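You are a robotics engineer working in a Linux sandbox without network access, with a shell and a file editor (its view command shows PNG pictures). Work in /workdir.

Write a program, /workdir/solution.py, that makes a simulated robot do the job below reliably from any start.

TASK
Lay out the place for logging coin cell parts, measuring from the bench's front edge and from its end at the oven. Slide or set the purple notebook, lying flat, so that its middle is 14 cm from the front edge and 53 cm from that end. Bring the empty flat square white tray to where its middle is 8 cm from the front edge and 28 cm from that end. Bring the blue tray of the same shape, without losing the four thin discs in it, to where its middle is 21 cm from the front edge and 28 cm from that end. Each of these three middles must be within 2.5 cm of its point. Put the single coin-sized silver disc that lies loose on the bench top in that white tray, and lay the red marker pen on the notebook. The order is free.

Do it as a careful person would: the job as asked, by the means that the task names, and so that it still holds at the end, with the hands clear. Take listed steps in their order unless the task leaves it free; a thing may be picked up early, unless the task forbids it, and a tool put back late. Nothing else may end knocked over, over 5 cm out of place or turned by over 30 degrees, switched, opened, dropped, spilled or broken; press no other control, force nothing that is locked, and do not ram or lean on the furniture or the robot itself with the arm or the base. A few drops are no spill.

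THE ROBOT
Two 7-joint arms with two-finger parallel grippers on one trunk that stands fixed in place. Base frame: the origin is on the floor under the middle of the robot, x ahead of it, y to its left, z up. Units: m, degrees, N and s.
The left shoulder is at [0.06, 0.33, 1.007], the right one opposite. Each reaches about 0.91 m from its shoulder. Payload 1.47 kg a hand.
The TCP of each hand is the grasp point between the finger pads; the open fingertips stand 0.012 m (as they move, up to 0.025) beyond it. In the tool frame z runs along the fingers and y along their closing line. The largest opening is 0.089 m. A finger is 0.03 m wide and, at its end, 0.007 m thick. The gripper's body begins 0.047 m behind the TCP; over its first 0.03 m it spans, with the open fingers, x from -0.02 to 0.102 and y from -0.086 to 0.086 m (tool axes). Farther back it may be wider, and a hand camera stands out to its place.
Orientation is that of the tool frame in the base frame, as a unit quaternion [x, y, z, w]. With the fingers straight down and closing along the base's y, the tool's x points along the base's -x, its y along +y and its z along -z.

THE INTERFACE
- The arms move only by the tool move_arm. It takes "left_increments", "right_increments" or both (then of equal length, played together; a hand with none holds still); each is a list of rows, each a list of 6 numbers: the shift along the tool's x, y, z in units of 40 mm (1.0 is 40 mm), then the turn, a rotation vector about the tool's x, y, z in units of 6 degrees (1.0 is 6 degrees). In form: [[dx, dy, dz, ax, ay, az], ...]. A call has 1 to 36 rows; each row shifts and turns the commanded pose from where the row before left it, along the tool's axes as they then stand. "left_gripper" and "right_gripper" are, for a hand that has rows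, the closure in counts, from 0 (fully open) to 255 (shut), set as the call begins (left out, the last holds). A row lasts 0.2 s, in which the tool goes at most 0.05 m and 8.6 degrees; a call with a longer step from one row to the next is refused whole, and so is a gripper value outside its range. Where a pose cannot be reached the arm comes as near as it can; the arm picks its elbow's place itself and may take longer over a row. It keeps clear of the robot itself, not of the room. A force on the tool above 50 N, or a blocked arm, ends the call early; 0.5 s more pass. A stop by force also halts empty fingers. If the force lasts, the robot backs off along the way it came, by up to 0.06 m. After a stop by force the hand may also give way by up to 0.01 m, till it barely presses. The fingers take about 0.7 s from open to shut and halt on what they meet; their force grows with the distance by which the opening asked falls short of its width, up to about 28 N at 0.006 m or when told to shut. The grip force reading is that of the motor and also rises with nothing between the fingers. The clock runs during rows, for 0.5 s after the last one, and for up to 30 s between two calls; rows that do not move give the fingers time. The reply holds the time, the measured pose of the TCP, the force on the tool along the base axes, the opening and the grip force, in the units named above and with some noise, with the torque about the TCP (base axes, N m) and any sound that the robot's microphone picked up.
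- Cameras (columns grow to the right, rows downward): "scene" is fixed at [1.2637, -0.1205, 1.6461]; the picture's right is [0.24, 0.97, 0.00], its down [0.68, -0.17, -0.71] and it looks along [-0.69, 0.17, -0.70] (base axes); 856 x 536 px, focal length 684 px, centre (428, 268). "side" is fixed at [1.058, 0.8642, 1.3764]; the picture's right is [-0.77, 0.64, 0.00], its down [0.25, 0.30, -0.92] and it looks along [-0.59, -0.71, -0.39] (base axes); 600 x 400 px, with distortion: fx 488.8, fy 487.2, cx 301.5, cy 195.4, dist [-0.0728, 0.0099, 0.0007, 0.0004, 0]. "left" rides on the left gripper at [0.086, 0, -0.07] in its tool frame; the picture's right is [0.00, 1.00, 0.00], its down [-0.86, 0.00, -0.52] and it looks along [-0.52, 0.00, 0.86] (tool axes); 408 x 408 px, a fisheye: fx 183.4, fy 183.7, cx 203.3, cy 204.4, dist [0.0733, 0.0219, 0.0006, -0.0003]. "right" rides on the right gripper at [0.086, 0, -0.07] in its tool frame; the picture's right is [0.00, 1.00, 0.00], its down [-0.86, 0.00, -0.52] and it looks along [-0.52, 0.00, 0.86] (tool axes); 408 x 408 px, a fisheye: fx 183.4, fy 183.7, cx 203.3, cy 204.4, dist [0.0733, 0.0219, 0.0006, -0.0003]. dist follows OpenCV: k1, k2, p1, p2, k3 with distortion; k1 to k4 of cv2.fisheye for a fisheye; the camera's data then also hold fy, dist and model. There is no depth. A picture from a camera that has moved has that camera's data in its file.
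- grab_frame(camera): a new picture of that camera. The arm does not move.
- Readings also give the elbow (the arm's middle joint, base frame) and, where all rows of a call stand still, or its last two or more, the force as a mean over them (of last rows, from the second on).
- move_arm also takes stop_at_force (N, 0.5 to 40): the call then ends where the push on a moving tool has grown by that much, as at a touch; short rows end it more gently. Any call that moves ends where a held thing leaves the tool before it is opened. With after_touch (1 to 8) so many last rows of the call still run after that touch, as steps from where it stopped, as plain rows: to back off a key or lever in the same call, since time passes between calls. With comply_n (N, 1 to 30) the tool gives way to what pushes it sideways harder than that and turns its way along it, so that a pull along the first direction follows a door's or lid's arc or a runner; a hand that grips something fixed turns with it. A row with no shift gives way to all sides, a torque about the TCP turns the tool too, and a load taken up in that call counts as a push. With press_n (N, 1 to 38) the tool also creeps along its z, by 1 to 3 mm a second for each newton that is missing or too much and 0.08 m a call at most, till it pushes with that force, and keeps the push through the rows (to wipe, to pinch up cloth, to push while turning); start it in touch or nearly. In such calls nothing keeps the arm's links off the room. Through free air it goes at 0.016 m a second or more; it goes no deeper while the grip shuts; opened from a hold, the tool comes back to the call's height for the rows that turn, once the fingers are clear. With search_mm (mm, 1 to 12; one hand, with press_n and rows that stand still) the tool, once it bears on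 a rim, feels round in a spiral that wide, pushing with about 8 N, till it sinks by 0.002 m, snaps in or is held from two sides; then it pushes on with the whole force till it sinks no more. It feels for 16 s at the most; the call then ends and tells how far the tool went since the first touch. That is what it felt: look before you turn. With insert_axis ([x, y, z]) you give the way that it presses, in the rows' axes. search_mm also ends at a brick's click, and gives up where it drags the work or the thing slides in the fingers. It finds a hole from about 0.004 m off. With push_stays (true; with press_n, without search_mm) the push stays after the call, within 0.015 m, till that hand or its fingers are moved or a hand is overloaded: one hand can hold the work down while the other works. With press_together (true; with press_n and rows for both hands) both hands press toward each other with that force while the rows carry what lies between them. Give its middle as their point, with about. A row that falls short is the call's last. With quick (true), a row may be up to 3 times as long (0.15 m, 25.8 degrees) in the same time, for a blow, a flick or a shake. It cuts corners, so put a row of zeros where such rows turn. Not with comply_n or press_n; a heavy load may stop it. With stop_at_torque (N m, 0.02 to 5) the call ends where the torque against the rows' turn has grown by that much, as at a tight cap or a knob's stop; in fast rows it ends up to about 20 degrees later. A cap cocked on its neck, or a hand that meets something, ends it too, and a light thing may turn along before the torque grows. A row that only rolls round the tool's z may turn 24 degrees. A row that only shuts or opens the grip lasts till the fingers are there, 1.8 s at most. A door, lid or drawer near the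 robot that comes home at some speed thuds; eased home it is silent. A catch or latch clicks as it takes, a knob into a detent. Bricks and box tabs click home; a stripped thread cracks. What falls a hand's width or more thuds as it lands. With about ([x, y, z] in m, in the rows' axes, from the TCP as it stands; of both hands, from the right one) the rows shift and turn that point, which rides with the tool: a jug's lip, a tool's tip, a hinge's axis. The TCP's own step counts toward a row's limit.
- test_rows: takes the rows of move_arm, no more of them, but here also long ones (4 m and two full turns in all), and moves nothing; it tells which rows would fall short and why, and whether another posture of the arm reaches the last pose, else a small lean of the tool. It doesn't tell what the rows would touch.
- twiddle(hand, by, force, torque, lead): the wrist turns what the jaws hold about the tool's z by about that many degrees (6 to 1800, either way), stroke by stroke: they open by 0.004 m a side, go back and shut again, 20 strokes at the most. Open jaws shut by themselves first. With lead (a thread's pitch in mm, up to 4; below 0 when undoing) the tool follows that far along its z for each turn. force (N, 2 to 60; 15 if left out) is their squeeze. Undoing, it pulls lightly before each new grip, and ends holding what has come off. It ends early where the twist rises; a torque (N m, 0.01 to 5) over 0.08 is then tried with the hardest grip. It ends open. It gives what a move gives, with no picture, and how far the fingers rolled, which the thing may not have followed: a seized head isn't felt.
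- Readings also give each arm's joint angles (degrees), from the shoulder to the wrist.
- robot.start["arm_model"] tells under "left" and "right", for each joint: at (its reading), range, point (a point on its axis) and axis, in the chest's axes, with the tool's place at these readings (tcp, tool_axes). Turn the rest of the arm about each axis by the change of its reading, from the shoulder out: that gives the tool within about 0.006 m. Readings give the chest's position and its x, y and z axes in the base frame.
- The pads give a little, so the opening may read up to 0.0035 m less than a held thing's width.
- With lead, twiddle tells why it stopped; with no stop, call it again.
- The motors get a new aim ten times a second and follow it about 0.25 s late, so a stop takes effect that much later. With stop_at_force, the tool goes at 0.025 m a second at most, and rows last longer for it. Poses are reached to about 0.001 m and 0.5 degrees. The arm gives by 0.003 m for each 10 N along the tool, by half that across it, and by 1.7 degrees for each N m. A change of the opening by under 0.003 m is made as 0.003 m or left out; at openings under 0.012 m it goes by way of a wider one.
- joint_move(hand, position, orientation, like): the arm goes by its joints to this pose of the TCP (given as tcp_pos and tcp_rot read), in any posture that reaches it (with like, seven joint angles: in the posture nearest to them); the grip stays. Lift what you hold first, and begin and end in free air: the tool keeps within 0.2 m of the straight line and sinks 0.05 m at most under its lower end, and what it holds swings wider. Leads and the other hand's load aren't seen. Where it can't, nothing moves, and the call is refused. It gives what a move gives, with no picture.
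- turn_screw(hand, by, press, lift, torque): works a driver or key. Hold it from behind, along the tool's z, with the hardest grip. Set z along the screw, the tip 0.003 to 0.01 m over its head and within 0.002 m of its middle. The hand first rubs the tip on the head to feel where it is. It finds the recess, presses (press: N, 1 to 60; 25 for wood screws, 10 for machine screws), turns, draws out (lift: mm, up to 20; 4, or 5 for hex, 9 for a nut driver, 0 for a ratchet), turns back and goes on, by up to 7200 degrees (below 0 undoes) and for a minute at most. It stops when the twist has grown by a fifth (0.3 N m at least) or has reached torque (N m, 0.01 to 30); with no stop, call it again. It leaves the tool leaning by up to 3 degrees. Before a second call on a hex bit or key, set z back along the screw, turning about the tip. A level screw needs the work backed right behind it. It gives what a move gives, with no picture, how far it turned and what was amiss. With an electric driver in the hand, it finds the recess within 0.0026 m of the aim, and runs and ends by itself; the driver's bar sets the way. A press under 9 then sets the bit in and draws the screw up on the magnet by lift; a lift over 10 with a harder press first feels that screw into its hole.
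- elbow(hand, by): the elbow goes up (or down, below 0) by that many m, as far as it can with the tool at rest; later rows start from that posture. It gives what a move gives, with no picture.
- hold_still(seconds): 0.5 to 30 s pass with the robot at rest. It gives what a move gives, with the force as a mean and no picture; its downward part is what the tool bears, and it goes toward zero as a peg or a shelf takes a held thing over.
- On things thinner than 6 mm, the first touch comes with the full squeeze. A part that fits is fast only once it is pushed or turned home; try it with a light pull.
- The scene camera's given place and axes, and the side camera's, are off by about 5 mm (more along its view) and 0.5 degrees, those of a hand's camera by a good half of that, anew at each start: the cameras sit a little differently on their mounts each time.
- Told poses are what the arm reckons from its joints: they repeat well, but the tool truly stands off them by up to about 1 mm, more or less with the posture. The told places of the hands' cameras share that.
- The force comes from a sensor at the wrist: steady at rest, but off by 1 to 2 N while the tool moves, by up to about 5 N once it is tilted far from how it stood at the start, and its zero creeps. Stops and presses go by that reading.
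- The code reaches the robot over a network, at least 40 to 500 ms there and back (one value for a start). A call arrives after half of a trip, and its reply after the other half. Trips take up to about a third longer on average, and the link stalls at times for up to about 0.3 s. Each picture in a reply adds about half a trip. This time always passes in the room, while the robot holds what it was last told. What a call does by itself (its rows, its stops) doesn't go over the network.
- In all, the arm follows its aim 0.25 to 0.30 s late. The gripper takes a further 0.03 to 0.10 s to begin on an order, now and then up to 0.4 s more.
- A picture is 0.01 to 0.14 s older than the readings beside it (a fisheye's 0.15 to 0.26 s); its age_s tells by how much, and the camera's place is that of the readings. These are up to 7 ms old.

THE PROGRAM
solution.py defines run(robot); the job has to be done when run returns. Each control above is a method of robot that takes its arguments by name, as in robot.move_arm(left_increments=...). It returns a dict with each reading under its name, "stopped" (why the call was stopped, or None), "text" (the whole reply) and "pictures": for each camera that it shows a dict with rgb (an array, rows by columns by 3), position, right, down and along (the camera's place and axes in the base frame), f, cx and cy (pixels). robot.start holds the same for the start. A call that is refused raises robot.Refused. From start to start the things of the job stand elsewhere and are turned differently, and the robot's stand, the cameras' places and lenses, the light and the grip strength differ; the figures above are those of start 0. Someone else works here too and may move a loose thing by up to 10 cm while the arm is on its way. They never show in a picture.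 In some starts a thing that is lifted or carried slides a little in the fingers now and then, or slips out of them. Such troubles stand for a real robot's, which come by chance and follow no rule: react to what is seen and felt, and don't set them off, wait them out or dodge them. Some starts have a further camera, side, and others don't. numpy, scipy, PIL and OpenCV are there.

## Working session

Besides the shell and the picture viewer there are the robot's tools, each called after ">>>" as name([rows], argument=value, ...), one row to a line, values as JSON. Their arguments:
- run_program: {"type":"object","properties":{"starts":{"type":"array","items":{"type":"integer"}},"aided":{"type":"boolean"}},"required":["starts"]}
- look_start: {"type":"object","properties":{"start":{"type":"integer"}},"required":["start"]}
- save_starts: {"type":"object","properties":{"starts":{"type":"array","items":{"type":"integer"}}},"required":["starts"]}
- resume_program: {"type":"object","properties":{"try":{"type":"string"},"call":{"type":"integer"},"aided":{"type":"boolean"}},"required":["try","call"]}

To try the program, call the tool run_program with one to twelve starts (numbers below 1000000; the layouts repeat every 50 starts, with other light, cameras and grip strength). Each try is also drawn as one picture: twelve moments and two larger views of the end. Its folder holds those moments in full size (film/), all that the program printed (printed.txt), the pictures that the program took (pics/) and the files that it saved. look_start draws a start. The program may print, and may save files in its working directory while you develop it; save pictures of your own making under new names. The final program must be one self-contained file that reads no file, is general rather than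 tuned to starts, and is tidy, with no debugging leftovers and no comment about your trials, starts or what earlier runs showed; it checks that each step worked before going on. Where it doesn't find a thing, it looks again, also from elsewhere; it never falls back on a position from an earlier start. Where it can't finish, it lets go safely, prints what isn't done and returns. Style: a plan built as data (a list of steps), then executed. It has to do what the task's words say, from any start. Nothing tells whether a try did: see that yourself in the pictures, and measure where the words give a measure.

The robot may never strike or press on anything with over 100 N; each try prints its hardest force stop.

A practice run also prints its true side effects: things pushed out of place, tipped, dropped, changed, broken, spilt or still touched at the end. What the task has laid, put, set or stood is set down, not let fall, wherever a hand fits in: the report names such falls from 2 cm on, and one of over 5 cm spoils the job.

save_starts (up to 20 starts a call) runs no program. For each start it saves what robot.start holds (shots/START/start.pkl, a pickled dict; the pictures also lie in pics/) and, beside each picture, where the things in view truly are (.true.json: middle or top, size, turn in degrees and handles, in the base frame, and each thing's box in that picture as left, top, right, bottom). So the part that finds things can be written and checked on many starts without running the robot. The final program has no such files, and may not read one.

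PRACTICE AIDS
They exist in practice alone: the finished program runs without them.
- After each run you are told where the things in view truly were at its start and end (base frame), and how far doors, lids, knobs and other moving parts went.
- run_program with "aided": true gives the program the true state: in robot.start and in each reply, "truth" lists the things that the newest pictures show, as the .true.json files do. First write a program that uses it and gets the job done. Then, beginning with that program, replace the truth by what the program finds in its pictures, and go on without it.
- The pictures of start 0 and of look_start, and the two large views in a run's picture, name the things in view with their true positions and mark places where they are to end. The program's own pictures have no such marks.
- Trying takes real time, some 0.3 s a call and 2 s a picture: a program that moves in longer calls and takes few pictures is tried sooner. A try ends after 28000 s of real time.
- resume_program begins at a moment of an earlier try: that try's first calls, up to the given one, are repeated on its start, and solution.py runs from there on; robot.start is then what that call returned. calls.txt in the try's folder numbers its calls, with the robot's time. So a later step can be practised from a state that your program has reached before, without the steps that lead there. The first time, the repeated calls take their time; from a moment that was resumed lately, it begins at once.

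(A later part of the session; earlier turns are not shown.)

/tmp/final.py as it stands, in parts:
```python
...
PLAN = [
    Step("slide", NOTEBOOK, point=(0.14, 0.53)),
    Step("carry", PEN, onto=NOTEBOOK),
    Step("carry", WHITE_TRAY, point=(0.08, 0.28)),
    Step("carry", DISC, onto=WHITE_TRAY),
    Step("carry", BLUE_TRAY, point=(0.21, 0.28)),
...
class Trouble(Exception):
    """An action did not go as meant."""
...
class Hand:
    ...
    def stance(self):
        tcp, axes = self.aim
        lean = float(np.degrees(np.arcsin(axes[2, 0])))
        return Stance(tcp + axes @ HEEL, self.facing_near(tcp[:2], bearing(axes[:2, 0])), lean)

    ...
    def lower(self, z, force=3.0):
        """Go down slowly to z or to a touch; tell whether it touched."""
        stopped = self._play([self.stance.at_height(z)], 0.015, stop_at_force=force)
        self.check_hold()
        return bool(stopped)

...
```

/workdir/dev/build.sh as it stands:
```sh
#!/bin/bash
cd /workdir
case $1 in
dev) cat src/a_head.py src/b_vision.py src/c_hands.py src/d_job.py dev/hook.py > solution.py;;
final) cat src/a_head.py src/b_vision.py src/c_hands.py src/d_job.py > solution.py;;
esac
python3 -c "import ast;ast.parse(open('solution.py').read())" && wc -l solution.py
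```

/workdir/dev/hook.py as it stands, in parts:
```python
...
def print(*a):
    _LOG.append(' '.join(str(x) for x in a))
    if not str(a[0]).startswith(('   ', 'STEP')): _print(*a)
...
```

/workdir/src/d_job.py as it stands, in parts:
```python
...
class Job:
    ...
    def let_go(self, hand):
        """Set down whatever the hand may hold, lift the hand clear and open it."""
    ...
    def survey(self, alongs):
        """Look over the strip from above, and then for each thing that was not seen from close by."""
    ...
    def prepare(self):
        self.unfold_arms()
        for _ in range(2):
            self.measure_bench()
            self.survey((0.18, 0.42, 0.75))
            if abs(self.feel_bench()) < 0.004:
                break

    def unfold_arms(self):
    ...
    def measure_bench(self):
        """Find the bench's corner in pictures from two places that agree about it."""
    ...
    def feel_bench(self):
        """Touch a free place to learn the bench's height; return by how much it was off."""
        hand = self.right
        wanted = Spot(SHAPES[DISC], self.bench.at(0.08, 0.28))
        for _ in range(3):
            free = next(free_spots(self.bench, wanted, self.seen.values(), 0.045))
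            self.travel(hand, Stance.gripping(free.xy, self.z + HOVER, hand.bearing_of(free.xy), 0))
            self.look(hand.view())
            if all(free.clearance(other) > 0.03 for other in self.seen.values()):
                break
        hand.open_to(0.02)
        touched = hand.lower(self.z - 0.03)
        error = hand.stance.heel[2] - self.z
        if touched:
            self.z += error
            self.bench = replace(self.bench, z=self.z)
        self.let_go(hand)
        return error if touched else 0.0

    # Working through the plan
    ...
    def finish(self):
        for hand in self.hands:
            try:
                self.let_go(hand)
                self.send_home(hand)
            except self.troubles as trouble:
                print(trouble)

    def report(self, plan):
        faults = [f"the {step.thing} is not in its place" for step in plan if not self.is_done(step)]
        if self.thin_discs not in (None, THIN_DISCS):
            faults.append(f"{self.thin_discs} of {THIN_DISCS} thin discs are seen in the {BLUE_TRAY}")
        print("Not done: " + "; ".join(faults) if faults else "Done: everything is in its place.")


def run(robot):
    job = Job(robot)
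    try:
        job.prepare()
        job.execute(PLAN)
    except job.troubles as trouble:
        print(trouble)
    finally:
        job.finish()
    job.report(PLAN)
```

```bash
cd /workdir; cat src/a_head.py src/b_vision.py src/c_hands.py src/d_job.py > /tmp/final.py; python3 -m pyflakes /tmp/final.py; awk 'length>120{print FILENAME": "FNR": "length}' /tmp/final.py; python3 - <<'E'
import ast,re
src=open('/tmp/final.py').read()
t=ast.parse(src)
names=set()
for n in ast.walk(t):
    if isinstance(n,(ast.FunctionDef,ast.ClassDef)): names.add(n.name)
for n in t.body:
    if isinstance(n,ast.Assign):
        for tg in n.targets:
            for m in ast.walk(tg):
                if isinstance(m,ast.Name): names.add(m.id)
for nm in sorted(names):
    c=len(re.findall(r'\b'+nm+r'\b',src))
    if c<2: print(nm,c)
E
cat dev/hook.py; cat dev/result.py
```

```text
run 1


# ======== development hook (not part of the final program)
import pickle as _pickle, time as _time
_run = run
_LOG = []
_print = print
def print(*a):
    _LOG.append(' '.join(str(x) for x in a))
    if not str(a[0]).startswith(('   ', 'STEP')): _print(*a)
class _Spy:
    def __init__(s, robot):
        s._r = robot; s.start = robot.start; s.Refused = robot.Refused; s.truth = robot.start.get('truth'); s.n = 0
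        s.st = dict(robot.start); s.T = {}; s.shown = set(); s.note(s.truth)
    def note(s, truth):
        if not truth: return
        trays = [t for t in truth if t['name'] == 'cell parts tray']
        for t in truth:
            k = {'notebook': NOTEBOOK, 'marker pen': PEN, 'coin cell can': DISC, 'front strip of the bench': 'bench'}.get(t['name'])
            if k: s.put(k, t)
        if len(trays) == 2:
            s.put(WHITE_TRAY, trays[0]); s.put(BLUE_TRAY, trays[1])
        elif trays and WHITE_TRAY in s.T:
            s.put(min((WHITE_TRAY, BLUE_TRAY), key=lambda k: distance(s.T[k]['centre'], trays[0]['centre'])), trays[0])
    def put(s, k, t):
        if k in s.T and 'centre' in t and (distance(s.T[k]['centre'], t['centre']) > 0.003 or abs(s.T[k]['tilt'] - t['tilt']) > 2):
            print('      TRUE %s now %s yaw %s tilt %s (was %s yaw %s)' % (k, t['centre'], t['yaw'], t['tilt'], s.T[k]['centre'], s.T[k]['yaw']))
        s.T[k] = t; s.shown.add(k)
    def __getattr__(s, name):
        f = getattr(s._r, name)
        def call(**kw):
            rep = f(**kw); s.n += 1; s.shown = set()
            s.st.update({k: v for k, v in rep.items() if k not in ('pictures', 'truth')})
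            s.truth = rep.get('truth'); s.note(s.truth)
            if name in ('move_arm', 'joint_move'):
                h = kw.get('hand') or ('left' if 'left_increments' in kw else 'right')
                extra = {k: v for k, v in kw.items() if 'increments' not in k and k not in ('hand', 'position', 'orientation', 'like')}
                odd = [l for l in rep['text'].split('\n') if not l.startswith(('time_s', 'left', 'right', 'chest', 'stopped'))]
                print('   #%d t%.1f %s %s n%d %s pos %s w %.4f F %s q %s %s %s' % (s.n, rep['time_s'], name[:5], h[0], len(kw.get(h + '_increments', [])), extra or '', rep[h + '_tcp_pos'], rep[h + '_grip_width'], rep[h + '_wrist_force'], [int(v) for v in rep[h + '_joint angles']], (rep['stopped'] or '')[14:90], odd or ''))
            return rep
        return call
def _true_spot(k, t):
    return Spot(SHAPES[k], np.array(t['centre'][:2]), t['yaw'] + (90 if k == NOTEBOOK else 0), max(0.0, t['foot_top_z'][0] - 0.86))
def run(robot):
    global find_things, find_bench, count_thin_discs, notebook_lies_at
    spy = _Spy(robot); log = []
    init, hview, attempt = View.__init__, Hand.view, Job.attempt
    real = find_things, find_bench, count_thin_discs
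    def logged(self, picture, on_hand=False):
        init(self, picture, on_hand)
        self.allT = dict(spy.T); self.n = spy.n
        pic = dict(picture); pic['rgb'] = cv2.imencode('.png', picture['rgb'])[1]
        log.append(dict(picture=pic, hand=None, T=self.allT, shown=list(spy.shown), truth=spy.truth, n=spy.n))
    def hand_view(self, picture=None):
        v = hview(self, picture)
        log[-1].update(hand=(*self.measured(), self.opening), side=self.side, mount=self.mount, holding=self.holding is not None)
        return v
    def things(plan, seen):
        view = plan.view
        t0 = _time.process_time(); found = real[0](plan, seen)
        log[-1].setdefault('seen', {k: (s.xy, s.yaw, s.foot) for k, s in seen.items()})
        print('   #%d v%d sees' % (view.n, len(log) - 1), '; '.join('%s%s %s %.0f' % (k, '' if plan.is_close(s) else '~', np.round(s.xy, 3), s.yaw) + (' err %.1f' % (1000 * distance(s.xy, view.allT[k]['centre'][:2])) if k in view.allT else '') for k, s in found.items()), '(%.1fs)' % (_time.process_time() - t0))
        return found
    def bench(view, z):
        b = real[1](view, z); print('   #%d bench' % view.n, b)
        return b
    def count(plan, tray):
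        n = real[2](plan, tray); print('      thin', n); return n
    nla = notebook_lies_at
    def lies(plan, spot):
        inside = plan.valid & (spot.gap(plan.moved_to(plan.xy, spot.top)) < 0); purple = plan.coloured(NOTEBOOK, 0.12)
        print('      IOU %.2f v%d' % ((inside & purple).sum() / max(1, (inside | purple).sum()), len(log) - 1)); return nla(plan, spot)
    notebook_lies_at = lies
    def told(self, step):
        print('STEP', step.thing); attempt(self, step)
    View.__init__, Hand.view, Job.attempt = logged, hand_view, told
    find_things, find_bench, count_thin_discs = things, bench, count
    try:
        _run(spy)
    finally:
        View.__init__, Hand.view, Job.attempt = init, hview, attempt
        find_things, find_bench, count_thin_discs = real; notebook_lies_at = nla
        _pickle.dump(log, open('views.pkl', 'wb')); open('log.txt', 'w').write('\n'.join(_LOG) + '\n')
"""summary of dev runs from log.txt"""
import sys,glob,re,pickle,os,numpy as np
for r in sorted(glob.glob('/workdir/runs/'+sys.argv[1]),key=lambda p:(p.split('_')[0],int(p.split('start')[-1]))):
    if not os.path.exists(r+'/log.txt'): print(r,'no log'); continue
    L=open(r+'/log.txt').read().split('\n')
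    t=[float(x) for l in L for x in re.findall(r' t([0-9.]+) ',l)]
    steps=''.join({'notebook':'N','marker pen':'P','white tray':'W','silver disc':'D','blue tray':'B'}[l[5:]] for l in L if l.startswith('STEP'))
    bad=[l.strip()[:200] for l in L if ' sees ' in l and any(float(e)>(14 if '~' not in part else 25) for part in l.split(';') for e in re.findall(r'err ([0-9.]+)',part))]
    F=max(np.linalg.norm(eval(x)) for l in L for x in re.findall(r' F (\[[^]]*\])',l))
    print(os.path.basename(r),'t%.0f'%t[-1],steps,'Fmax %.0f'%F)
    for b in bad: print('     BAD',b)
    for l in L:
        if l.startswith('   #') and l.rstrip().endswith("']") and 'move_' in l and not re.search(r"\['stops so far[^']*'\]", l): print('     ODD',l.split()[0],l[l.index("['"):][:150])
python3.13: No module named pyflakes
```

```bash
cd /workdir; python3 - <<'E'
p='src/d_job.py'
s=open(p).read()
s=s.replace('''        self.unfold_arms()
        for _ in range(2):
            self.measure_bench()
            self.survey((0.18, 0.42, 0.75))
            if abs(self.feel_bench()) < 0.004:
                break
''','''        """Measure the bench and find the things; do so again if the top is not at the height thought."""
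        self.unfold_arms()
        for _ in range(4):
            self.measure_bench()
            self.survey((0.18, 0.42, 0.75))
            if abs(self.feel_bench()) < 0.004:
                return
        raise Trouble("the bench's height cannot be told")
''')
s=s.replace('''        touched = hand.lower(self.z - 0.03)
        error = hand.stance.heel[2] - self.z
        if touched:
            self.z += error
            self.bench = replace(self.bench, z=self.z)
        self.let_go(hand)
        return error if touched else 0.0
''','''        hand.lower(self.z - 0.03)
        error = hand.stance.heel[2] - self.z
        self.z += error
        self.bench = replace(self.bench, z=self.z)
        self.let_go(hand)
        return error
''')
s=s.replace('''    except job.troubles as trouble:
        print(trouble)
    finally:
        job.finish()
    job.report(PLAN)''','''    except Exception as error:    # whatever went wrong, the hands have to let go
        print(f"Giving up: {error!r}")
    job.finish()
    job.report(PLAN)''')
open(p,'w').write(s)
E
tail -14 src/d_job.py; grep -h -A3 "'stop_at_force': 3.0" runs/016_start5[0-3]/log.txt | grep -m8 stop_at_force | cut -c1-200; for r in runs/01[1-6]*; do grep -m1 "'stop_at_force': 3.0" $r/log.txt | sed 's/.*pos //' | cut -c1-60; done; dev/build.sh dev
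```

```text
        if self.thin_discs not in (None, THIN_DISCS):
            faults.append(f"{self.thin_discs} of {THIN_DISCS} thin discs are seen in the {BLUE_TRAY}")
        print("Not done: " + "; ".join(faults) if faults else "Done: everything is in its place.")


def run(robot):
    job = Job(robot)
    try:
        job.prepare()
        job.execute(PLAN)
    except Exception as error:    # whatever went wrong, the hands have to let go
        print(f"Giving up: {error!r}")
    job.finish()
    job.report(PLAN)
   #22 t46.9 move_ r n27 {'stop_at_force': 3.0} pos [0.5643, -0.1723, 0.8856] w 0.0195 F [0.5, 0.3, 0.8] q [9, 16, 8, 110, -2, 53, 2]  19 (right hand): the force on the tool changed by as much as was 
   #32 t65.1 move_ l n9 {'stop_at_force': 3.0} pos [0.572, 0.3088, 0.8972] w 0.0400 F [-0.2, 0.1, 0.6] q [3, 12, -1, 113, 0, 54, -88]  8 (left hand): the force on the tool changed by as much as was as
   #35 t68.6 move_ l n1 {'stop_at_force': 15.0, 'press_n': 10.0, 'insert_axis': [0.004225208613432368, -0.0, 0.9999910737662476]} pos [0.5717, 0.3088, 0.8967] w 0.0408 F [0.8, -0.1, 8.9] q [3, 12, 0, 
   #54 t107.8 move_ l n17 {'stop_at_force': 3.0} pos [0.6097, -0.0486, 0.8875] w 0.0420 F [0.3, 0.1, 0.1] q [33, 44, 1, 65, -1, 70, 33]  
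   #68 t139.0 move_ l n17 {'stop_at_force': 3.0} pos [0.609, -0.0451, 0.8873] w 0.0420 F [0.2, 0.0, -0.2] q [33, 43, 1, 66, -1, 69, 32]  
   #84 t167.2 move_ r n15 {'stop_at_force': 3.0} pos [0.5364, -0.2349, 0.8915] w 0.0265 F [0.0, 0.0, 0.6] q [2, 8, 8, 120, -1, 51, 38]  
   #100 t195.4 move_ r n9 {'stop_at_force': 3.0} pos [0.7441, -0.0545, 0.8885] w 0.0000 F [-0.5, -1.1, 2.1] q [12, 44, 13, 72, -13, 43, 7]  9 (right hand): the force on the tool changed by as much as 
   #112 t218.6 move_ r n19 {'stop_at_force': 3.0} pos [0.6743, -0.0959, 0.8843] w 0.0408 F [0.0, -0.3, 1.1] q [11, 42, 14, 70, -10, 68, 10]  19 (right hand): the force on the tool changed by as much a
[0.5108, -0.1225, 0.8855] w 0.0204 F [0.2, 0.1, 0.3] q [13, 
[0.6103, -0.1206, 0.8851] w 0.0208 F [-0.3, -0.4, 0.3] q [12
[0.5134, -0.1708, 0.8851] w 0.0195 F [0.3, 0.2, -0.2] q [9, 
[0.5139, -0.0725, 0.8852] w 0.0204 F [-0.3, -0.1, 1.0] q [15
[0.5121, -0.1216, 0.8852] w 0.0204 F [-0.3, -0.1, 0.9] q [12
[0.5612, -0.1228, 0.8854] w 0.0209 F [-0.3, -0.2, 0.8] q [12
[0.609, -0.1224, 0.8858] w 0.0195 F [-0.1, 0.2, 0.7] q [12, 
[0.5615, -0.0947, 0.8853] w 0.0204 F [0.0, -0.1, 1.2] q [13,
[0.5623, -0.1742, 0.8847] w 0.0205 F [0.1, 0.1, 0.8] q [9, 1
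[0.5598, -0.0893, 0.8854] w 0.0197 F [0.2, 0.1, 1.2] q [14, 
[0.5775, -0.1581, 0.885] w 0.0203 F [0.2, -0.2, 0.8] q [10, 
[0.5623, -0.1558, 0.8855] w 0.0205 F [-0.2, 0.5, 0.8] q [10,
[0.5145, -0.1223, 0.8857] w 0.0204 F [-0.1, -0.3, 0.4] q [12
[0.5598, -0.0735, 0.885] w 0.0200 F [0.0, 0.0, 0.7] q [15, 2
[0.5613, -0.1243, 0.8852] w 0.0204 F [0.1, -0.2, 0.9] q [11,
[0.5129, -0.1056, 0.8853] w 0.0196 F [-0.3, -0.2, 0.2] q [13
[0.5634, -0.0581, 0.8853] w 0.0196 F [0.0, -0.2, 0.7] q [16,
[0.561, -0.0713, 0.8852] w 0.0196 F [0.6, -0.1, 0.8] q [16, 
[0.5651, -0.0595, 0.885] w 0.0196 F [-0.1, -0.1, 0.5] q [17,
[0.5089, -0.122, 0.8857] w 0.0208 F [0.1, 0.2, 0.3] q [12, 1
[0.5979, -0.0575, 0.8853] w 0.0196 F [0.3, 0.3, 0.6] q [16, 
[0.5597, -0.0715, 0.8857] w 0.0195 F [0.1, 0.0, 0.8] q [16, 
[0.5641, -0.1736, 0.8852] w 0.0196 F [0.2, 0.2, 0.4] q [9, 1
[0.6095, -0.1053, 0.8854] w 0.0196 F [0.2, -0.1, 0.2] q [13,
[0.5141, -0.1588, 0.8851] w 0.0208 F [0.1, 0.0, 0.3] q [10, 
[0.5118, -0.1702, 0.8867] w 0.0203 F [-0.1, -0.2, 0.5] q [9,
[0.5624, -0.0934, 0.886] w 0.0198 F [-0.4, -0.1, 0.6] q [13,
[0.5137, -0.1596, 0.8852] w 0.0208 F [0.0, 0.1, 0.8] q [11, 
[0.5609, -0.1707, 0.8841] w 0.0200 F [-0.4, -0.2, 0.9] q [10
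[0.5633, -0.1748, 0.8854] w 0.0204 F [0.1, 0.0, 0.5] q [9, 1
[0.5132, -0.1582, 0.8852] w 0.0208 F [0.3, 0.2, 0.9] q [10, 
[0.5643, -0.1723, 0.8856] w 0.0195 F [0.5, 0.3, 0.8] q [9, 1
[0.613, -0.0919, 0.8847] w 0.0195 F [-0.4, 0.1, 1.1] q [14, 
[0.6111, -0.1079, 0.8851] w 0.0205 F [-0.1, -0.5, 1.2] q [13
[0.5119, -0.1715, 0.8853] w 0.0208 F [-0.2, -0.1, 0.4] q [10
[0.6113, -0.0721, 0.8857] w 0.0195 F [-0.5, 0.2, 0.6] q [15,
[0.5126, -0.1245, 0.8852] w 0.0196 F [-0.4, -0.1, 0.5] q [12
[0.5998, -0.0586, 0.8855] w 0.0204 F [0.0, 0.4, 1.1] q [16, 
[0.6102, -0.1223, 0.8852] w 0.0205 F [-0.2, 0.0, 0.7] q [12,
[0.6105, -0.1076, 0.8846] w 0.0205 F [-0.3, 0.0, 0.7] q [13,
1357 solution.pygrep: runs/013_start19/log.txt: No such file or directory
```

>>> run_program(starts=[104,105,106,108,109,111,113,114,115,116,117,118], aided=true)

```text
start 104: the program ran to its end; ended at 174 s after 113 calls; force stops 0; side effects: none; picture: runs/017_start104/film.png
truly, at the start (base frame, m): notebook middle [0.56, 0.328, 0.866], turned -90.0 degrees; front strip of the bench top [0.57, 0.7, 0.86], turned -90.0 degrees; cell parts tray middle [0.528, -0.249, 0.867], turned -22.0 degrees; cell parts tray middle [0.646, -0.23, 0.867], turned 80.0 degrees; coin cell can middle [0.643, 0.006, 0.861], turned 178.0 degrees; marker pen middle [0.51, 0.035, 0.869], turned -15.0 degrees; coin cell spacer middle [0.634, -0.212, 0.864], turned 80.0 degrees; coin cell spacer middle [0.628, -0.244, 0.864], turned 80.0 degrees; coin cell spacer middle [0.665, -0.217, 0.864], turned 80.0 degrees; coin cell spacer middle [0.659, -0.25, 0.864], turned 80.0 degrees
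truly, at the end (base frame, m): notebook middle [0.57, 0.19, 0.866], turned -91.0 degrees; front strip of the bench top [0.57, 0.7, 0.86], turned -90.0 degrees; cell parts tray middle [0.511, -0.067, 0.867], turned 0.0 degrees; cell parts tray middle [0.642, -0.068, 0.867], turned 90.0 degrees; coin cell can middle [0.511, -0.065, 0.865], turned 177.0 degrees; marker pen middle [0.575, 0.186, 0.882], turned -1.0 degrees; stirring rod middle [0.73, 0.25, 0.863], turned -88.0 degrees; coin cell spacer middle [0.627, -0.085, 0.864], turned 90.0 degrees; coin cell spacer middle [0.658, -0.085, 0.864], turned 90.0 degrees; coin cell spacer middle [0.627, -0.052, 0.864], turned 90.0 degrees; coin cell spacer middle [0.658, -0.053, 0.864], turned 90.0 degrees; pellet press power button middle [0.83, 0.195, 0.955], slid to -0.0 (shut 0.0, open 0.002)
truly, parts that move: pellet press power button slides from 0 (shut) to 2 (open) mm: -0 at the start, -0 to -0 on the way, -0 at the end; stirrer plate stir dial turns from 0 (shut) to 180 (open) degrees: 0 at the start, 0 to 0 on the way, 0 at the end; stirrer plate heat dial turns from 270 (shut) to 0 (open) degrees: 270 at the start, 270 to 270 on the way, 270 at the end; mixer cup slides from 0 (shut) to 3 (open) mm: -0 at the start, -0 to -0 on the way, -0 at the end; top bench unit drawer slides from 0 (shut) to 475 (open) mm: 0 at the start, 0 to 0 on the way, 0 at the end; pellet press release button slides from 0 (shut) to 2 (open) mm: -0 at the start, -0 to -0 on the way, -0 at the end; pellet press start button slides from 0 (shut) to 2 (open) mm: -0 at the start, -0 to -0 on the way, -0 at the end; pellet press guard door turns from 0 (shut) to 115 (open) degrees: 0 at the start, 0 to 0 on the way, 0 at the end
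Done: everything is in its place.

start 105: the program ran to its end; ended at 178 s after 127 calls; force stops 0; side effects: none; picture: runs/017_start105/film.png
truly, at the start (base frame, m): notebook middle [0.593, 0.216, 0.866], turned -90.0 degrees; front strip of the bench top [0.57, 0.65, 0.86], turned -90.0 degrees; cell parts tray middle [0.483, -0.254, 0.867], turned -147.0 degrees; cell parts tray middle [0.648, -0.291, 0.867], turned 62.0 degrees; coin cell can middle [0.63, -0.02, 0.861], turned -90.0 degrees; marker pen middle [0.51, -0.015, 0.869], turned -15.0 degrees; coin cell spacer middle [0.627, -0.299, 0.864], turned 62.0 degrees; coin cell spacer middle [0.642, -0.27, 0.864], turned 62.0 degrees; coin cell spacer middle [0.654, -0.314, 0.864], turned 62.0 degrees; coin cell spacer middle [0.67, -0.284, 0.864], turned 62.0 degrees
truly, at the end (base frame, m): notebook middle [0.574, 0.142, 0.866], turned -89.0 degrees; front strip of the bench top [0.57, 0.65, 0.86], turned -90.0 degrees; cell parts tray middle [0.514, -0.119, 0.867], turned -179.0 degrees; cell parts tray middle [0.642, -0.114, 0.867], turned 1.0 degrees; coin cell can middle [0.512, -0.118, 0.865], turned -91.0 degrees; marker pen middle [0.579, 0.139, 0.882], turned 1.0 degrees; coin cell spacer middle [0.625, -0.13, 0.864], turned 1.0 degrees; coin cell spacer middle [0.625, -0.099, 0.864], turned 1.0 degrees; coin cell spacer middle [0.658, -0.13, 0.864], turned 1.0 degrees; coin cell spacer middle [0.658, -0.099, 0.864], turned 1.0 degrees; stirring rod middle [0.73, 0.2, 0.863], turned -88.0 degrees
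truly, parts that move: mixer cup slides from 0 (shut) to 3 (open) mm: -0 at the start, -0 to -0 on the way, -0 at the end; stirrer plate heat dial turns from 270 (shut) to 0 (open) degrees: 270 at the start, 270 to 270 on the way, 270 at the end; stirrer plate stir dial turns from 0 (shut) to 180 (open) degrees: 0 at the start, 0 to 0 on the way, 0 at the end; top bench unit drawer slides from 0 (shut) to 475 (open) mm: 0 at the start, 0 to 0 on the way, 0 at the end; pellet press power button slides from 0 (shut) to 2 (open) mm: -0 at the start, -0 to -0 on the way, -0 at the end; pellet press release button slides from 0 (shut) to 2 (open) mm: -0 at the start, -0 to -0 on the way, -0 at the end; pellet press start button slides from 0 (shut) to 2 (open) mm: -0 at the start, -0 to -0 on the way, -0 at the end; pellet press guard door turns from 0 (shut) to 115 (open) degrees: 0 at the start, 0 to 0 on the way, 0 at the end
Done: everything is in its place.

start 106: the program ran to its end; ended at 207 s after 128 calls; force stops 0; side effects: none; picture: runs/017_start106/film.png
truly, at the start (base frame, m): notebook middle [0.57, 0.437, 0.866], turned -90.0 degrees; front strip of the bench top [0.62, 0.65, 0.86], turned -90.0 degrees; cell parts tray middle [0.557, -0.271, 0.867], turned -170.0 degrees; cell parts tray middle [0.698, -0.23, 0.867], turned 144.0 degrees; coin cell can middle [0.737, -0.025, 0.861], turned 134.0 degrees; marker pen middle [0.56, -0.015, 0.869], turned -15.0 degrees; stirring rod middle [0.78, 0.2, 0.863], turned -88.0 degrees; coin cell spacer middle [0.676, -0.233, 0.864], turned 144.0 degrees
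truly, at the end (base frame, m): notebook middle [0.621, 0.143, 0.866], turned -87.0 degrees; front strip of the bench top [0.62, 0.65, 0.86], turned -90.0 degrees; cell parts tray middle [0.56, -0.117, 0.867], turned -180.0 degrees; cell parts tray middle [0.692, -0.121, 0.867], turned -180.0 degrees; coin cell can middle [0.563, -0.114, 0.865], turned 138.0 degrees; marker pen middle [0.623, 0.135, 0.882], turned 2.0 degrees; coin cell spacer middle [0.676, -0.136, 0.864], turned -180.0 degrees; coin cell spacer middle [0.676, -0.105, 0.864], turned -180.0 degrees; coin cell spacer middle [0.709, -0.136, 0.864], turned -180.0 degrees; coin cell spacer middle [0.709, -0.105, 0.864], turned -180.0 degrees; stirring rod middle [0.78, 0.2, 0.863], turned -88.0 degrees
truly, parts that move: mixer cup slides from 0 (shut) to 3 (open) mm: -0 at the start, -0 to -0 on the way, -0 at the end; top bench unit drawer slides from 0 (shut) to 475 (open) mm: 0 at the start, 0 to 0 on the way, 0 at the end; pellet press power button slides from 0 (shut) to 2 (open) mm: -0 at the start, -0 to -0 on the way, -0 at the end; pellet press release button slides from 0 (shut) to 2 (open) mm: -0 at the start, -0 to -0 on the way, -0 at the end; pellet press start button slides from 0 (shut) to 2 (open) mm: -0 at the start, -0 to -0 on the way, -0 at the end; stirrer plate heat dial turns from 270 (shut) to 0 (open) degrees: 270 at the start, 270 to 270 on the way, 270 at the end; stirrer plate stir dial turns from 0 (shut) to 180 (open) degrees: 0 at the start, 0 to 0 on the way, 0 at the end
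Done: everything is in its place.

start 108: the program ran to its end; ended at 221 s after 122 calls; force stops 0; side effects: none; picture: runs/017_start108/film.png
truly, at the start (base frame, m): notebook middle [0.622, 0.337, 0.866], turned -90.0 degrees; front strip of the bench top [0.67, 0.65, 0.86], turned -90.0 degrees; cell parts tray middle [0.581, -0.289, 0.867], turned 59.0 degrees; cell parts tray middle [0.781, -0.277, 0.867], turned -1.0 degrees; coin cell can middle [0.724, -0.051, 0.861], turned -16.0 degrees; marker pen middle [0.592, -0.023, 0.869], turned -179.0 degrees; teaspoon middle [0.84, 0.78, 0.867], turned -86.0 degrees
truly, at the end (base frame, m): notebook middle [0.67, 0.137, 0.866], turned -86.0 degrees; front strip of the bench top [0.67, 0.65, 0.86], turned -90.0 degrees; cell parts tray middle [0.612, -0.118, 0.867], turned 90.0 degrees; cell parts tray middle [0.741, -0.118, 0.867], turned 0.0 degrees; coin cell can middle [0.613, -0.116, 0.865], turned -13.0 degrees; marker pen middle [0.676, 0.132, 0.882], turned -175.0 degrees; coin cell spacer middle [0.724, -0.134, 0.864], turned 0.0 degrees; coin cell spacer middle [0.724, -0.103, 0.864], turned 0.0 degrees; coin cell spacer middle [0.757, -0.134, 0.864], turned 0.0 degrees
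truly, parts that move: mixer cup slides from 0 (shut) to 3 (open) mm: -0 at the start, -0 to -0 on the way, -0 at the end; stirrer plate heat dial turns from 270 (shut) to 0 (open) degrees: 270 at the start, 270 to 270 on the way, 270 at the end; stirrer plate stir dial turns from 0 (shut) to 180 (open) degrees: 0 at the start, 0 to 0 on the way, 0 at the end; top bench unit drawer slides from 0 (shut) to 475 (open) mm: 0 at the start, 0 to 0 on the way, 0 at the end; pellet press power button slides from 0 (shut) to 2 (open) mm: -0 at the start, -0 to -0 on the way, -0 at the end; pellet press release button slides from 0 (shut) to 2 (open) mm: -0 at the start, -0 to -0 on the way, -0 at the end; pellet press start button slides from 0 (shut) to 2 (open) mm: -0 at the start, -0 to -0 on the way, -0 at the end; pellet press guard door turns from 0 (shut) to 115 (open) degrees: 0 at the start, 0 to 0 on the way, 0 at the end
silver disc: the silver disc is not where it was last seen
Done: everything is in its place.

start 109: the program ran to its end; ended at 255 s after 139 calls; force stops 0; side effects: none; picture: runs/017_start109/film.png
truly, at the start (base frame, m): notebook middle [0.652, 0.272, 0.866], turned -90.0 degrees; front strip of the bench top [0.62, 0.65, 0.86], turned -90.0 degrees; cell parts tray middle [0.564, -0.207, 0.867], turned -30.0 degrees; cell parts tray middle [0.75, -0.258, 0.867], turned 143.0 degrees; coin cell can middle [0.668, -0.007, 0.861], turned 160.0 degrees; marker pen middle [0.56, -0.015, 0.869], turned -15.0 degrees; teaspoon middle [0.79, 0.78, 0.867], turned -86.0 degrees
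truly, at the end (base frame, m): notebook middle [0.626, 0.139, 0.866], turned -90.0 degrees; front strip of the bench top [0.62, 0.65, 0.86], turned -90.0 degrees; cell parts tray middle [0.561, -0.119, 0.867], turned 0.0 degrees; cell parts tray middle [0.693, -0.12, 0.867], turned -180.0 degrees; coin cell can middle [0.559, -0.117, 0.865], turned 148.0 degrees; marker pen middle [0.631, 0.131, 0.882], turned -1.0 degrees; coin cell spacer middle [0.677, -0.135, 0.864], turned 180.0 degrees; coin cell spacer middle [0.677, -0.104, 0.864], turned -180.0 degrees; coin cell spacer middle [0.711, -0.135, 0.864], turned 180.0 degrees; coin cell spacer middle [0.711, -0.104, 0.864], turned -180.0 degrees; stirring rod middle [0.78, 0.2, 0.863], turned -88.0 degrees
truly, parts that move: mixer cup slides from 0 (shut) to 3 (open) mm: -0 at the start, -0 to -0 on the way, -0 at the end; stirrer plate heat dial turns from 270 (shut) to 0 (open) degrees: 270 at the start, 270 to 270 on the way, 270 at the end; stirrer plate stir dial turns from 0 (shut) to 180 (open) degrees: 0 at the start, 0 to 0 on the way, 0 at the end; top bench unit drawer slides from 0 (shut) to 475 (open) mm: 0 at the start, 0 to 0 on the way, 0 at the end; pellet press power button slides from 0 (shut) to 2 (open) mm: -0 at the start, -0 to -0 on the way, -0 at the end; second bench unit drawer slides from 0 (shut) to 475 (open) mm: 0 at the start, 0 to 0 on the way, 0 at the end
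blue tray: the right hand has no proper hold (opening 0.0000 m)
Done: everything is in its place.

start 111: the program ran to its end; ended at 235 s after 162 calls; force stops 0; side effects: none; picture: runs/017_start111/film.png
truly, at the start (base frame, m): notebook middle [0.63, 0.231, 0.866], turned -90.0 degrees; front strip of the bench top [0.62, 0.65, 0.86], turned -90.0 degrees; cell parts tray middle [0.566, -0.2, 0.867], turned -71.0 degrees; cell parts tray middle [0.705, -0.221, 0.867], turned 11.0 degrees; coin cell can middle [0.745, -0.005, 0.861], turned -41.0 degrees; marker pen middle [0.577, -0.005, 0.869], turned 3.0 degrees; coin cell spacer middle [0.685, -0.21, 0.864], turned 11.0 degrees; coin cell spacer middle [0.691, -0.24, 0.864], turned 11.0 degrees; teaspoon middle [0.79, 0.78, 0.867], turned -86.0 degrees; coin cell spacer middle [0.718, -0.203, 0.864], turned 11.0 degrees; coin cell spacer middle [0.724, -0.234, 0.864], turned 11.0 degrees
truly, at the end (base frame, m): notebook middle [0.625, 0.141, 0.866], turned -90.0 degrees; front strip of the bench top [0.62, 0.65, 0.86], turned -90.0 degrees; cell parts tray middle [0.56, -0.116, 0.867], turned -89.0 degrees; cell parts tray middle [0.691, -0.117, 0.867], turned 0.0 degrees; coin cell can middle [0.559, -0.116, 0.865], turned -41.0 degrees; marker pen middle [0.629, 0.136, 0.882], turned 1.0 degrees; coin cell spacer middle [0.675, -0.132, 0.864], turned 0.0 degrees; coin cell spacer middle [0.675, -0.101, 0.864], turned 0.0 degrees; coin cell spacer middle [0.708, -0.132, 0.864], turned 0.0 degrees; coin cell spacer middle [0.708, -0.101, 0.864], turned 0.0 degrees; stirring rod middle [0.78, 0.2, 0.863], turned -88.0 degrees
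truly, parts that move: mixer cup slides from 0 (shut) to 3 (open) mm: -0 at the start, -0 to -0 on the way, -0 at the end; stirrer plate heat dial turns from 270 (shut) to 0 (open) degrees: 270 at the start, 270 to 270 on the way, 270 at the end; stirrer plate stir dial turns from 0 (shut) to 180 (open) degrees: 0 at the start, 0 to 0 on the way, 0 at the end; top bench unit drawer slides from 0 (shut) to 475 (open) mm: 0 at the start, 0 to 0 on the way, 0 at the end; pellet press power button slides from 0 (shut) to 2 (open) mm: -0 at the start, -0 to -0 on the way, -0 at the end
Done: everything is in its place.

start 113: the program ran to its end; ended at 239 s after 131 calls; force stops 0; side effects: none; picture: runs/017_start113/film.png
truly, at the start (base frame, m): notebook middle [0.659, 0.384, 0.866], turned -90.0 degrees; front strip of the bench top [0.62, 0.6, 0.86], turned -90.0 degrees; cell parts tray middle [0.54, -0.258, 0.867], turned -126.0 degrees; cell parts tray middle [0.688, -0.314, 0.867], turned -43.0 degrees; coin cell can middle [0.739, -0.07, 0.861], turned -19.0 degrees; marker pen middle [0.544, -0.07, 0.869], turned 178.0 degrees; coin cell spacer middle [0.665, -0.314, 0.864], turned -43.0 degrees; coin cell spacer middle [0.686, -0.292, 0.864], turned -43.0 degrees; coin cell spacer middle [0.689, -0.337, 0.864], turned -43.0 degrees; coin cell spacer middle [0.71, -0.314, 0.864], turned -43.0 degrees
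truly, at the end (base frame, m): notebook middle [0.626, 0.086, 0.866], turned -90.0 degrees; front strip of the bench top [0.62, 0.6, 0.86], turned -90.0 degrees; cell parts tray middle [0.561, -0.167, 0.867], turned -89.0 degrees; cell parts tray middle [0.691, -0.167, 0.867], turned 0.0 degrees; coin cell can middle [0.559, -0.167, 0.865], turned -23.0 degrees; marker pen middle [0.631, 0.084, 0.882], turned -179.0 degrees; coin cell spacer middle [0.675, -0.183, 0.864], turned 0.0 degrees; coin cell spacer middle [0.674, -0.152, 0.864], turned 0.0 degrees; coin cell spacer middle [0.708, -0.182, 0.864], turned 0.0 degrees; coin cell spacer middle [0.708, -0.151, 0.864], turned 0.0 degrees; stirring rod middle [0.78, 0.15, 0.863], turned -88.0 degrees
truly, parts that move: mixer cup slides from 0 (shut) to 3 (open) mm: -0 at the start, -0 to -0 on the way, -0 at the end; top bench unit drawer slides from 0 (shut) to 475 (open) mm: 0 at the start, 0 to 0 on the way, 0 at the end; stirrer plate heat dial turns from 270 (shut) to 0 (open) degrees: 270 at the start, 270 to 270 on the way, 270 at the end; stirrer plate stir dial turns from 0 (shut) to 180 (open) degrees: 0 at the start, 0 to 0 on the way, 0 at the end; pellet press power button slides from 0 (shut) to 2 (open) mm: -0 at the start, -0 to -0 on the way, -0 at the end; pellet press release button slides from 0 (shut) to 2 (open) mm: -0 at the start, -0 to -0 on the way, -0 at the end; pellet press start button slides from 0 (shut) to 2 (open) mm: -0 at the start, -0 to -0 on the way, -0 at the end; pellet press guard door turns from 0 (shut) to 115 (open) degrees: 0 at the start, 0 to 0 on the way, 0 at the end
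Done: everything is in its place.

start 114: the program ran to its end; ended at 258 s after 145 calls; force stops 0; side effects: none; picture: runs/017_start114/film.png
truly, at the start (base frame, m): notebook middle [0.644, 0.385, 0.866], turned -90.0 degrees; front strip of the bench top [0.62, 0.6, 0.86], turned -90.0 degrees; cell parts tray middle [0.534, -0.271, 0.867], turned -55.0 degrees; cell parts tray middle [0.74, -0.323, 0.867], turned -119.0 degrees; coin cell can middle [0.709, -0.076, 0.861], turned -147.0 degrees; marker pen middle [0.588, -0.065, 0.869], turned 175.0 degrees
truly, at the end (base frame, m): notebook middle [0.627, 0.092, 0.866], turned -89.0 degrees; front strip of the bench top [0.62, 0.6, 0.86], turned -90.0 degrees; cell parts tray middle [0.561, -0.166, 0.867], turned -90.0 degrees; cell parts tray middle [0.69, -0.165, 0.867], turned -90.0 degrees; coin cell can middle [0.561, -0.165, 0.865], turned -133.0 degrees; marker pen middle [0.632, 0.09, 0.882], turned -179.0 degrees; coin cell spacer middle [0.674, -0.181, 0.864], turned -90.0 degrees; coin cell spacer middle [0.674, -0.148, 0.864], turned -90.0 degrees; coin cell spacer middle [0.705, -0.181, 0.864], turned -90.0 degrees; coin cell spacer middle [0.705, -0.148, 0.864], turned -90.0 degrees; stirring rod middle [0.78, 0.15, 0.863], turned -88.0 degrees
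truly, parts that move: mixer cup slides from 0 (shut) to 3 (open) mm: -0 at the start, -0 to -0 on the way, -0 at the end; top bench unit drawer slides from 0 (shut) to 475 (open) mm: 0 at the start, 0 to 0 on the way, 0 at the end; stirrer plate heat dial turns from 270 (shut) to 0 (open) degrees: 270 at the start, 270 to 270 on the way, 270 at the end; stirrer plate stir dial turns from 0 (shut) to 180 (open) degrees: 0 at the start, 0 to 0 on the way, 0 at the end; pellet press power button slides from 0 (shut) to 2 (open) mm: -0 at the start, -0 to -0 on the way, -0 at the end; pellet press release button slides from 0 (shut) to 2 (open) mm: -0 at the start, -0 to -0 on the way, -0 at the end; pellet press start button slides from 0 (shut) to 2 (open) mm: -0 at the start, -0 to -0 on the way, -0 at the end; pellet press guard door turns from 0 (shut) to 115 (open) degrees: 0 at the start, 0 to 0 on the way, 0 at the end
white tray: the right hand has no proper hold (opening 0.0000 m)
Done: everything is in its place.

start 115: the program ran to its end; ended at 176 s after 128 calls; force stops 0; side effects: none; picture: runs/017_start115/film.png
truly, at the start (base frame, m): notebook middle [0.524, 0.227, 0.866], turned -90.0 degrees; front strip of the bench top [0.57, 0.65, 0.86], turned -90.0 degrees; cell parts tray middle [0.51, -0.24, 0.867], turned -90.0 degrees; cell parts tray middle [0.626, -0.21, 0.867], turned -175.0 degrees; coin cell can middle [0.673, -0.018, 0.861], turned -43.0 degrees; marker pen middle [0.489, -0.05, 0.869], turned 179.0 degrees; coin cell spacer middle [0.609, -0.196, 0.864], turned -175.0 degrees; coin cell spacer middle [0.611, -0.226, 0.864], turned -175.0 degrees; coin cell spacer middle [0.641, -0.193, 0.864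], turned -175.0 degrees; coin cell spacer middle [0.644, -0.224, 0.864], turned -175.0 degrees
truly, at the end (base frame, m): notebook middle [0.572, 0.139, 0.866], turned -85.0 degrees; front strip of the bench top [0.57, 0.65, 0.86], turned -90.0 degrees; cell parts tray middle [0.512, -0.118, 0.867], turned -90.0 degrees; cell parts tray middle [0.642, -0.118, 0.867], turned -180.0 degrees; coin cell can middle [0.511, -0.117, 0.865], turned -34.0 degrees; marker pen middle [0.576, 0.138, 0.882], turned -175.0 degrees; coin cell spacer middle [0.626, -0.133, 0.864], turned -179.0 degrees; coin cell spacer middle [0.626, -0.102, 0.864], turned -179.0 degrees; coin cell spacer middle [0.659, -0.133, 0.864], turned -179.0 degrees; coin cell spacer middle [0.659, -0.102, 0.864], turned -179.0 degrees; stirring rod middle [0.73, 0.2, 0.863], turned -88.0 degrees
truly, parts that move: mixer cup slides from 0 (shut) to 3 (open) mm: -0 at the start, -0 to -0 on the way, -0 at the end; stirrer plate heat dial turns from 270 (shut) to 0 (open) degrees: 270 at the start, 270 to 270 on the way, 270 at the end; stirrer plate stir dial turns from 0 (shut) to 180 (open) degrees: 0 at the start, 0 to 0 on the way, 0 at the end; top bench unit drawer slides from 0 (shut) to 475 (open) mm: 0 at the start, 0 to 0 on the way, 0 at the end; pellet press power button slides from 0 (shut) to 2 (open) mm: -0 at the start, -0 to -0 on the way, -0 at the end; pellet press release button slides from 0 (shut) to 2 (open) mm: -0 at the start, -0 to -0 on the way, -0 at the end; pellet press start button slides from 0 (shut) to 2 (open) mm: -0 at the start, -0 to -0 on the way, -0 at the end; pellet press guard door turns from 0 (shut) to 115 (open) degrees: 0 at the start, 0 to 0 on the way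, 0 at the end
Done: everything is in its place.

start 116: the program ran to its end; ended at 209 s after 130 calls; force stops 0; side effects: none; picture: runs/017_start116/film.png
truly, at the start (base frame, m): notebook middle [0.61, 0.555, 0.866], turned -90.0 degrees; front strip of the bench top [0.62, 0.7, 0.86], turned -90.0 degrees; cell parts tray middle [0.569, -0.231, 0.867], turned 69.0 degrees; cell parts tray middle [0.68, -0.19, 0.867], turned -90.0 degrees; coin cell can middle [0.71, 0.002, 0.861], turned -159.0 degrees; marker pen middle [0.56, 0.035, 0.869], turned -15.0 degrees; coin cell spacer middle [0.664, -0.173, 0.864], turned -90.0 degrees; coin cell spacer middle [0.664, -0.206, 0.864], turned -90.0 degrees; coin cell spacer middle [0.695, -0.173, 0.864], turned -90.0 degrees; coin cell spacer middle [0.695, -0.206, 0.864], turned -90.0 degrees; stirring rod middle [0.78, 0.25, 0.863], turned -88.0 degrees
truly, at the end (base frame, m): notebook middle [0.619, 0.192, 0.866], turned -85.0 degrees; front strip of the bench top [0.62, 0.7, 0.86], turned -90.0 degrees; cell parts tray middle [0.562, -0.068, 0.867], turned 90.0 degrees; cell parts tray middle [0.691, -0.07, 0.867], turned -90.0 degrees; coin cell can middle [0.562, -0.066, 0.865], turned -161.0 degrees; marker pen middle [0.624, 0.19, 0.882], turned 6.0 degrees; coin cell spacer middle [0.675, -0.086, 0.864], turned -90.0 degrees; stirring rod middle [0.78, 0.25, 0.863], turned -88.0 degrees; coin cell spacer middle [0.706, -0.086, 0.864], turned -90.0 degrees; coin cell spacer middle [0.675, -0.053, 0.864], turned -90.0 degrees; coin cell spacer middle [0.706, -0.053, 0.864], turned -90.0 degrees
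truly, parts that move: mixer cup slides from 0 (shut) to 3 (open) mm: -0 at the start, -0 to -0 on the way, -0 at the end; stirrer plate heat dial turns from 270 (shut) to 0 (open) degrees: 270 at the start, 270 to 270 on the way, 270 at the end; stirrer plate stir dial turns from 0 (shut) to 180 (open) degrees: 0 at the start, 0 to 0 on the way, 0 at the end; top bench unit drawer slides from 0 (shut) to 475 (open) mm: 0 at the start, 0 to 0 on the way, 0 at the end; pellet press power button slides from 0 (shut) to 2 (open) mm: -0 at the start, -0 to -0 on the way, -0 at the end; pellet press release button slides from 0 (shut) to 2 (open) mm: -0 at the start, -0 to -0 on the way, -0 at the end; pellet press start button slides from 0 (shut) to 2 (open) mm: -0 at the start, -0 to -0 on the way, -0 at the end; pellet press guard door turns from 0 (shut) to 115 (open) degrees: 0 at the start, 0 to 0 on the way, 0 at the end
Done: everything is in its place.

start 117: the program ran to its end; ended at 223 s after 137 calls; force stops 0; side effects: none; picture: runs/017_start117/film.png
truly, at the start (base frame, m): notebook middle [0.586, 0.42, 0.866], turned -90.0 degrees; front strip of the bench top [0.62, 0.65, 0.86], turned -90.0 degrees; cell parts tray middle [0.518, -0.271, 0.867], turned -94.0 degrees; cell parts tray middle [0.712, -0.275, 0.867], turned 167.0 degrees; coin cell can middle [0.667, -0.011, 0.861], turned -58.0 degrees; marker pen middle [0.546, -0.018, 0.869], turned 160.0 degrees; stirring rod middle [0.78, 0.2, 0.863], turned -88.0 degrees
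truly, at the end (base frame, m): notebook middle [0.622, 0.141, 0.866], turned -85.0 degrees; front strip of the bench top [0.62, 0.65, 0.86], turned -90.0 degrees; cell parts tray middle [0.569, -0.121, 0.867], turned -90.0 degrees; cell parts tray middle [0.692, -0.12, 0.867], turned -180.0 degrees; coin cell can middle [0.567, -0.122, 0.865], turned -60.0 degrees; marker pen middle [0.625, 0.138, 0.882], turned -175.0 degrees; coin cell spacer middle [0.676, -0.135, 0.864], turned -180.0 degrees; coin cell spacer middle [0.676, -0.104, 0.864], turned -180.0 degrees; coin cell spacer middle [0.709, -0.135, 0.864], turned -180.0 degrees; coin cell spacer middle [0.709, -0.104, 0.864], turned -180.0 degrees; stirring rod middle [0.78, 0.2, 0.863], turned -88.0 degrees
truly, parts that move: mixer cup slides from 0 (shut) to 3 (open) mm: -0 at the start, -0 to -0 on the way, -0 at the end; stirrer plate heat dial turns from 270 (shut) to 0 (open) degrees: 270 at the start, 270 to 270 on the way, 270 at the end; stirrer plate stir dial turns from 0 (shut) to 180 (open) degrees: 0 at the start, 0 to 0 on the way, 0 at the end; top bench unit drawer slides from 0 (shut) to 475 (open) mm: 0 at the start, 0 to 0 on the way, 0 at the end; pellet press power button slides from 0 (shut) to 2 (open) mm: -0 at the start, -0 to -0 on the way, -0 at the end; pellet press release button slides from 0 (shut) to 2 (open) mm: -0 at the start, -0 to -0 on the way, -0 at the end; pellet press start button slides from 0 (shut) to 2 (open) mm: -0 at the start, -0 to -0 on the way, -0 at the end; pellet press guard door turns from 0 (shut) to 115 (open) degrees: 0 at the start, 0 to 0 on the way, 0 at the end
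marker pen: the marker pen is not where it was last seen
Done: everything is in its place.

start 118: the program ran to its end; ended at 269 s after 148 calls; force stops 0; side effects: none; picture: runs/017_start118/film.png
truly, at the start (base frame, m): notebook middle [0.536, 0.293, 0.866], turned -90.0 degrees; front strip of the bench top [0.57, 0.65, 0.86], turned -90.0 degrees; cell parts tray middle [0.506, -0.223, 0.867], turned 147.0 degrees; cell parts tray middle [0.629, -0.2, 0.867], turned -4.0 degrees; coin cell can middle [0.672, -0.038, 0.861], turned 129.0 degrees; marker pen middle [0.51, -0.015, 0.869], turned -15.0 degrees; coin cell spacer middle [0.611, -0.215, 0.864], turned -4.0 degrees; coin cell spacer middle [0.613, -0.184, 0.864], turned -4.0 degrees; coin cell spacer middle [0.644, -0.217, 0.864], turned -4.0 degrees; coin cell spacer middle [0.646, -0.186, 0.864], turned -4.0 degrees
truly, at the end (base frame, m): notebook middle [0.573, 0.136, 0.866], turned -82.0 degrees; front strip of the bench top [0.57, 0.65, 0.86], turned -90.0 degrees; cell parts tray middle [0.517, -0.117, 0.867], turned 180.0 degrees; cell parts tray middle [0.641, -0.118, 0.867], turned 0.0 degrees; coin cell can middle [0.518, -0.114, 0.865], turned 133.0 degrees; marker pen middle [0.578, 0.134, 0.882], turned 8.0 degrees; coin cell spacer middle [0.624, -0.134, 0.864], turned -1.0 degrees; coin cell spacer middle [0.625, -0.103, 0.864], turned -1.0 degrees; coin cell spacer middle [0.657, -0.134, 0.864], turned -1.0 degrees; coin cell spacer middle [0.658, -0.103, 0.864], turned -1.0 degrees; stirring rod middle [0.73, 0.2, 0.863], turned -88.0 degrees
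truly, parts that move: mixer cup slides from 0 (shut) to 3 (open) mm: -0 at the start, -0 to -0 on the way, -0 at the end; stirrer plate heat dial turns from 270 (shut) to 0 (open) degrees: 270 at the start, 270 to 270 on the way, 270 at the end; stirrer plate stir dial turns from 0 (shut) to 180 (open) degrees: 0 at the start, 0 to 0 on the way, 0 at the end; top bench unit drawer slides from 0 (shut) to 475 (open) mm: 0 at the start, 0 to 0 on the way, 0 at the end
white tray: the right hand has no proper hold (opening 0.0000 m)
white tray: the right hand has no proper hold (opening 0.0000 m)
Done: everything is in its place.
```

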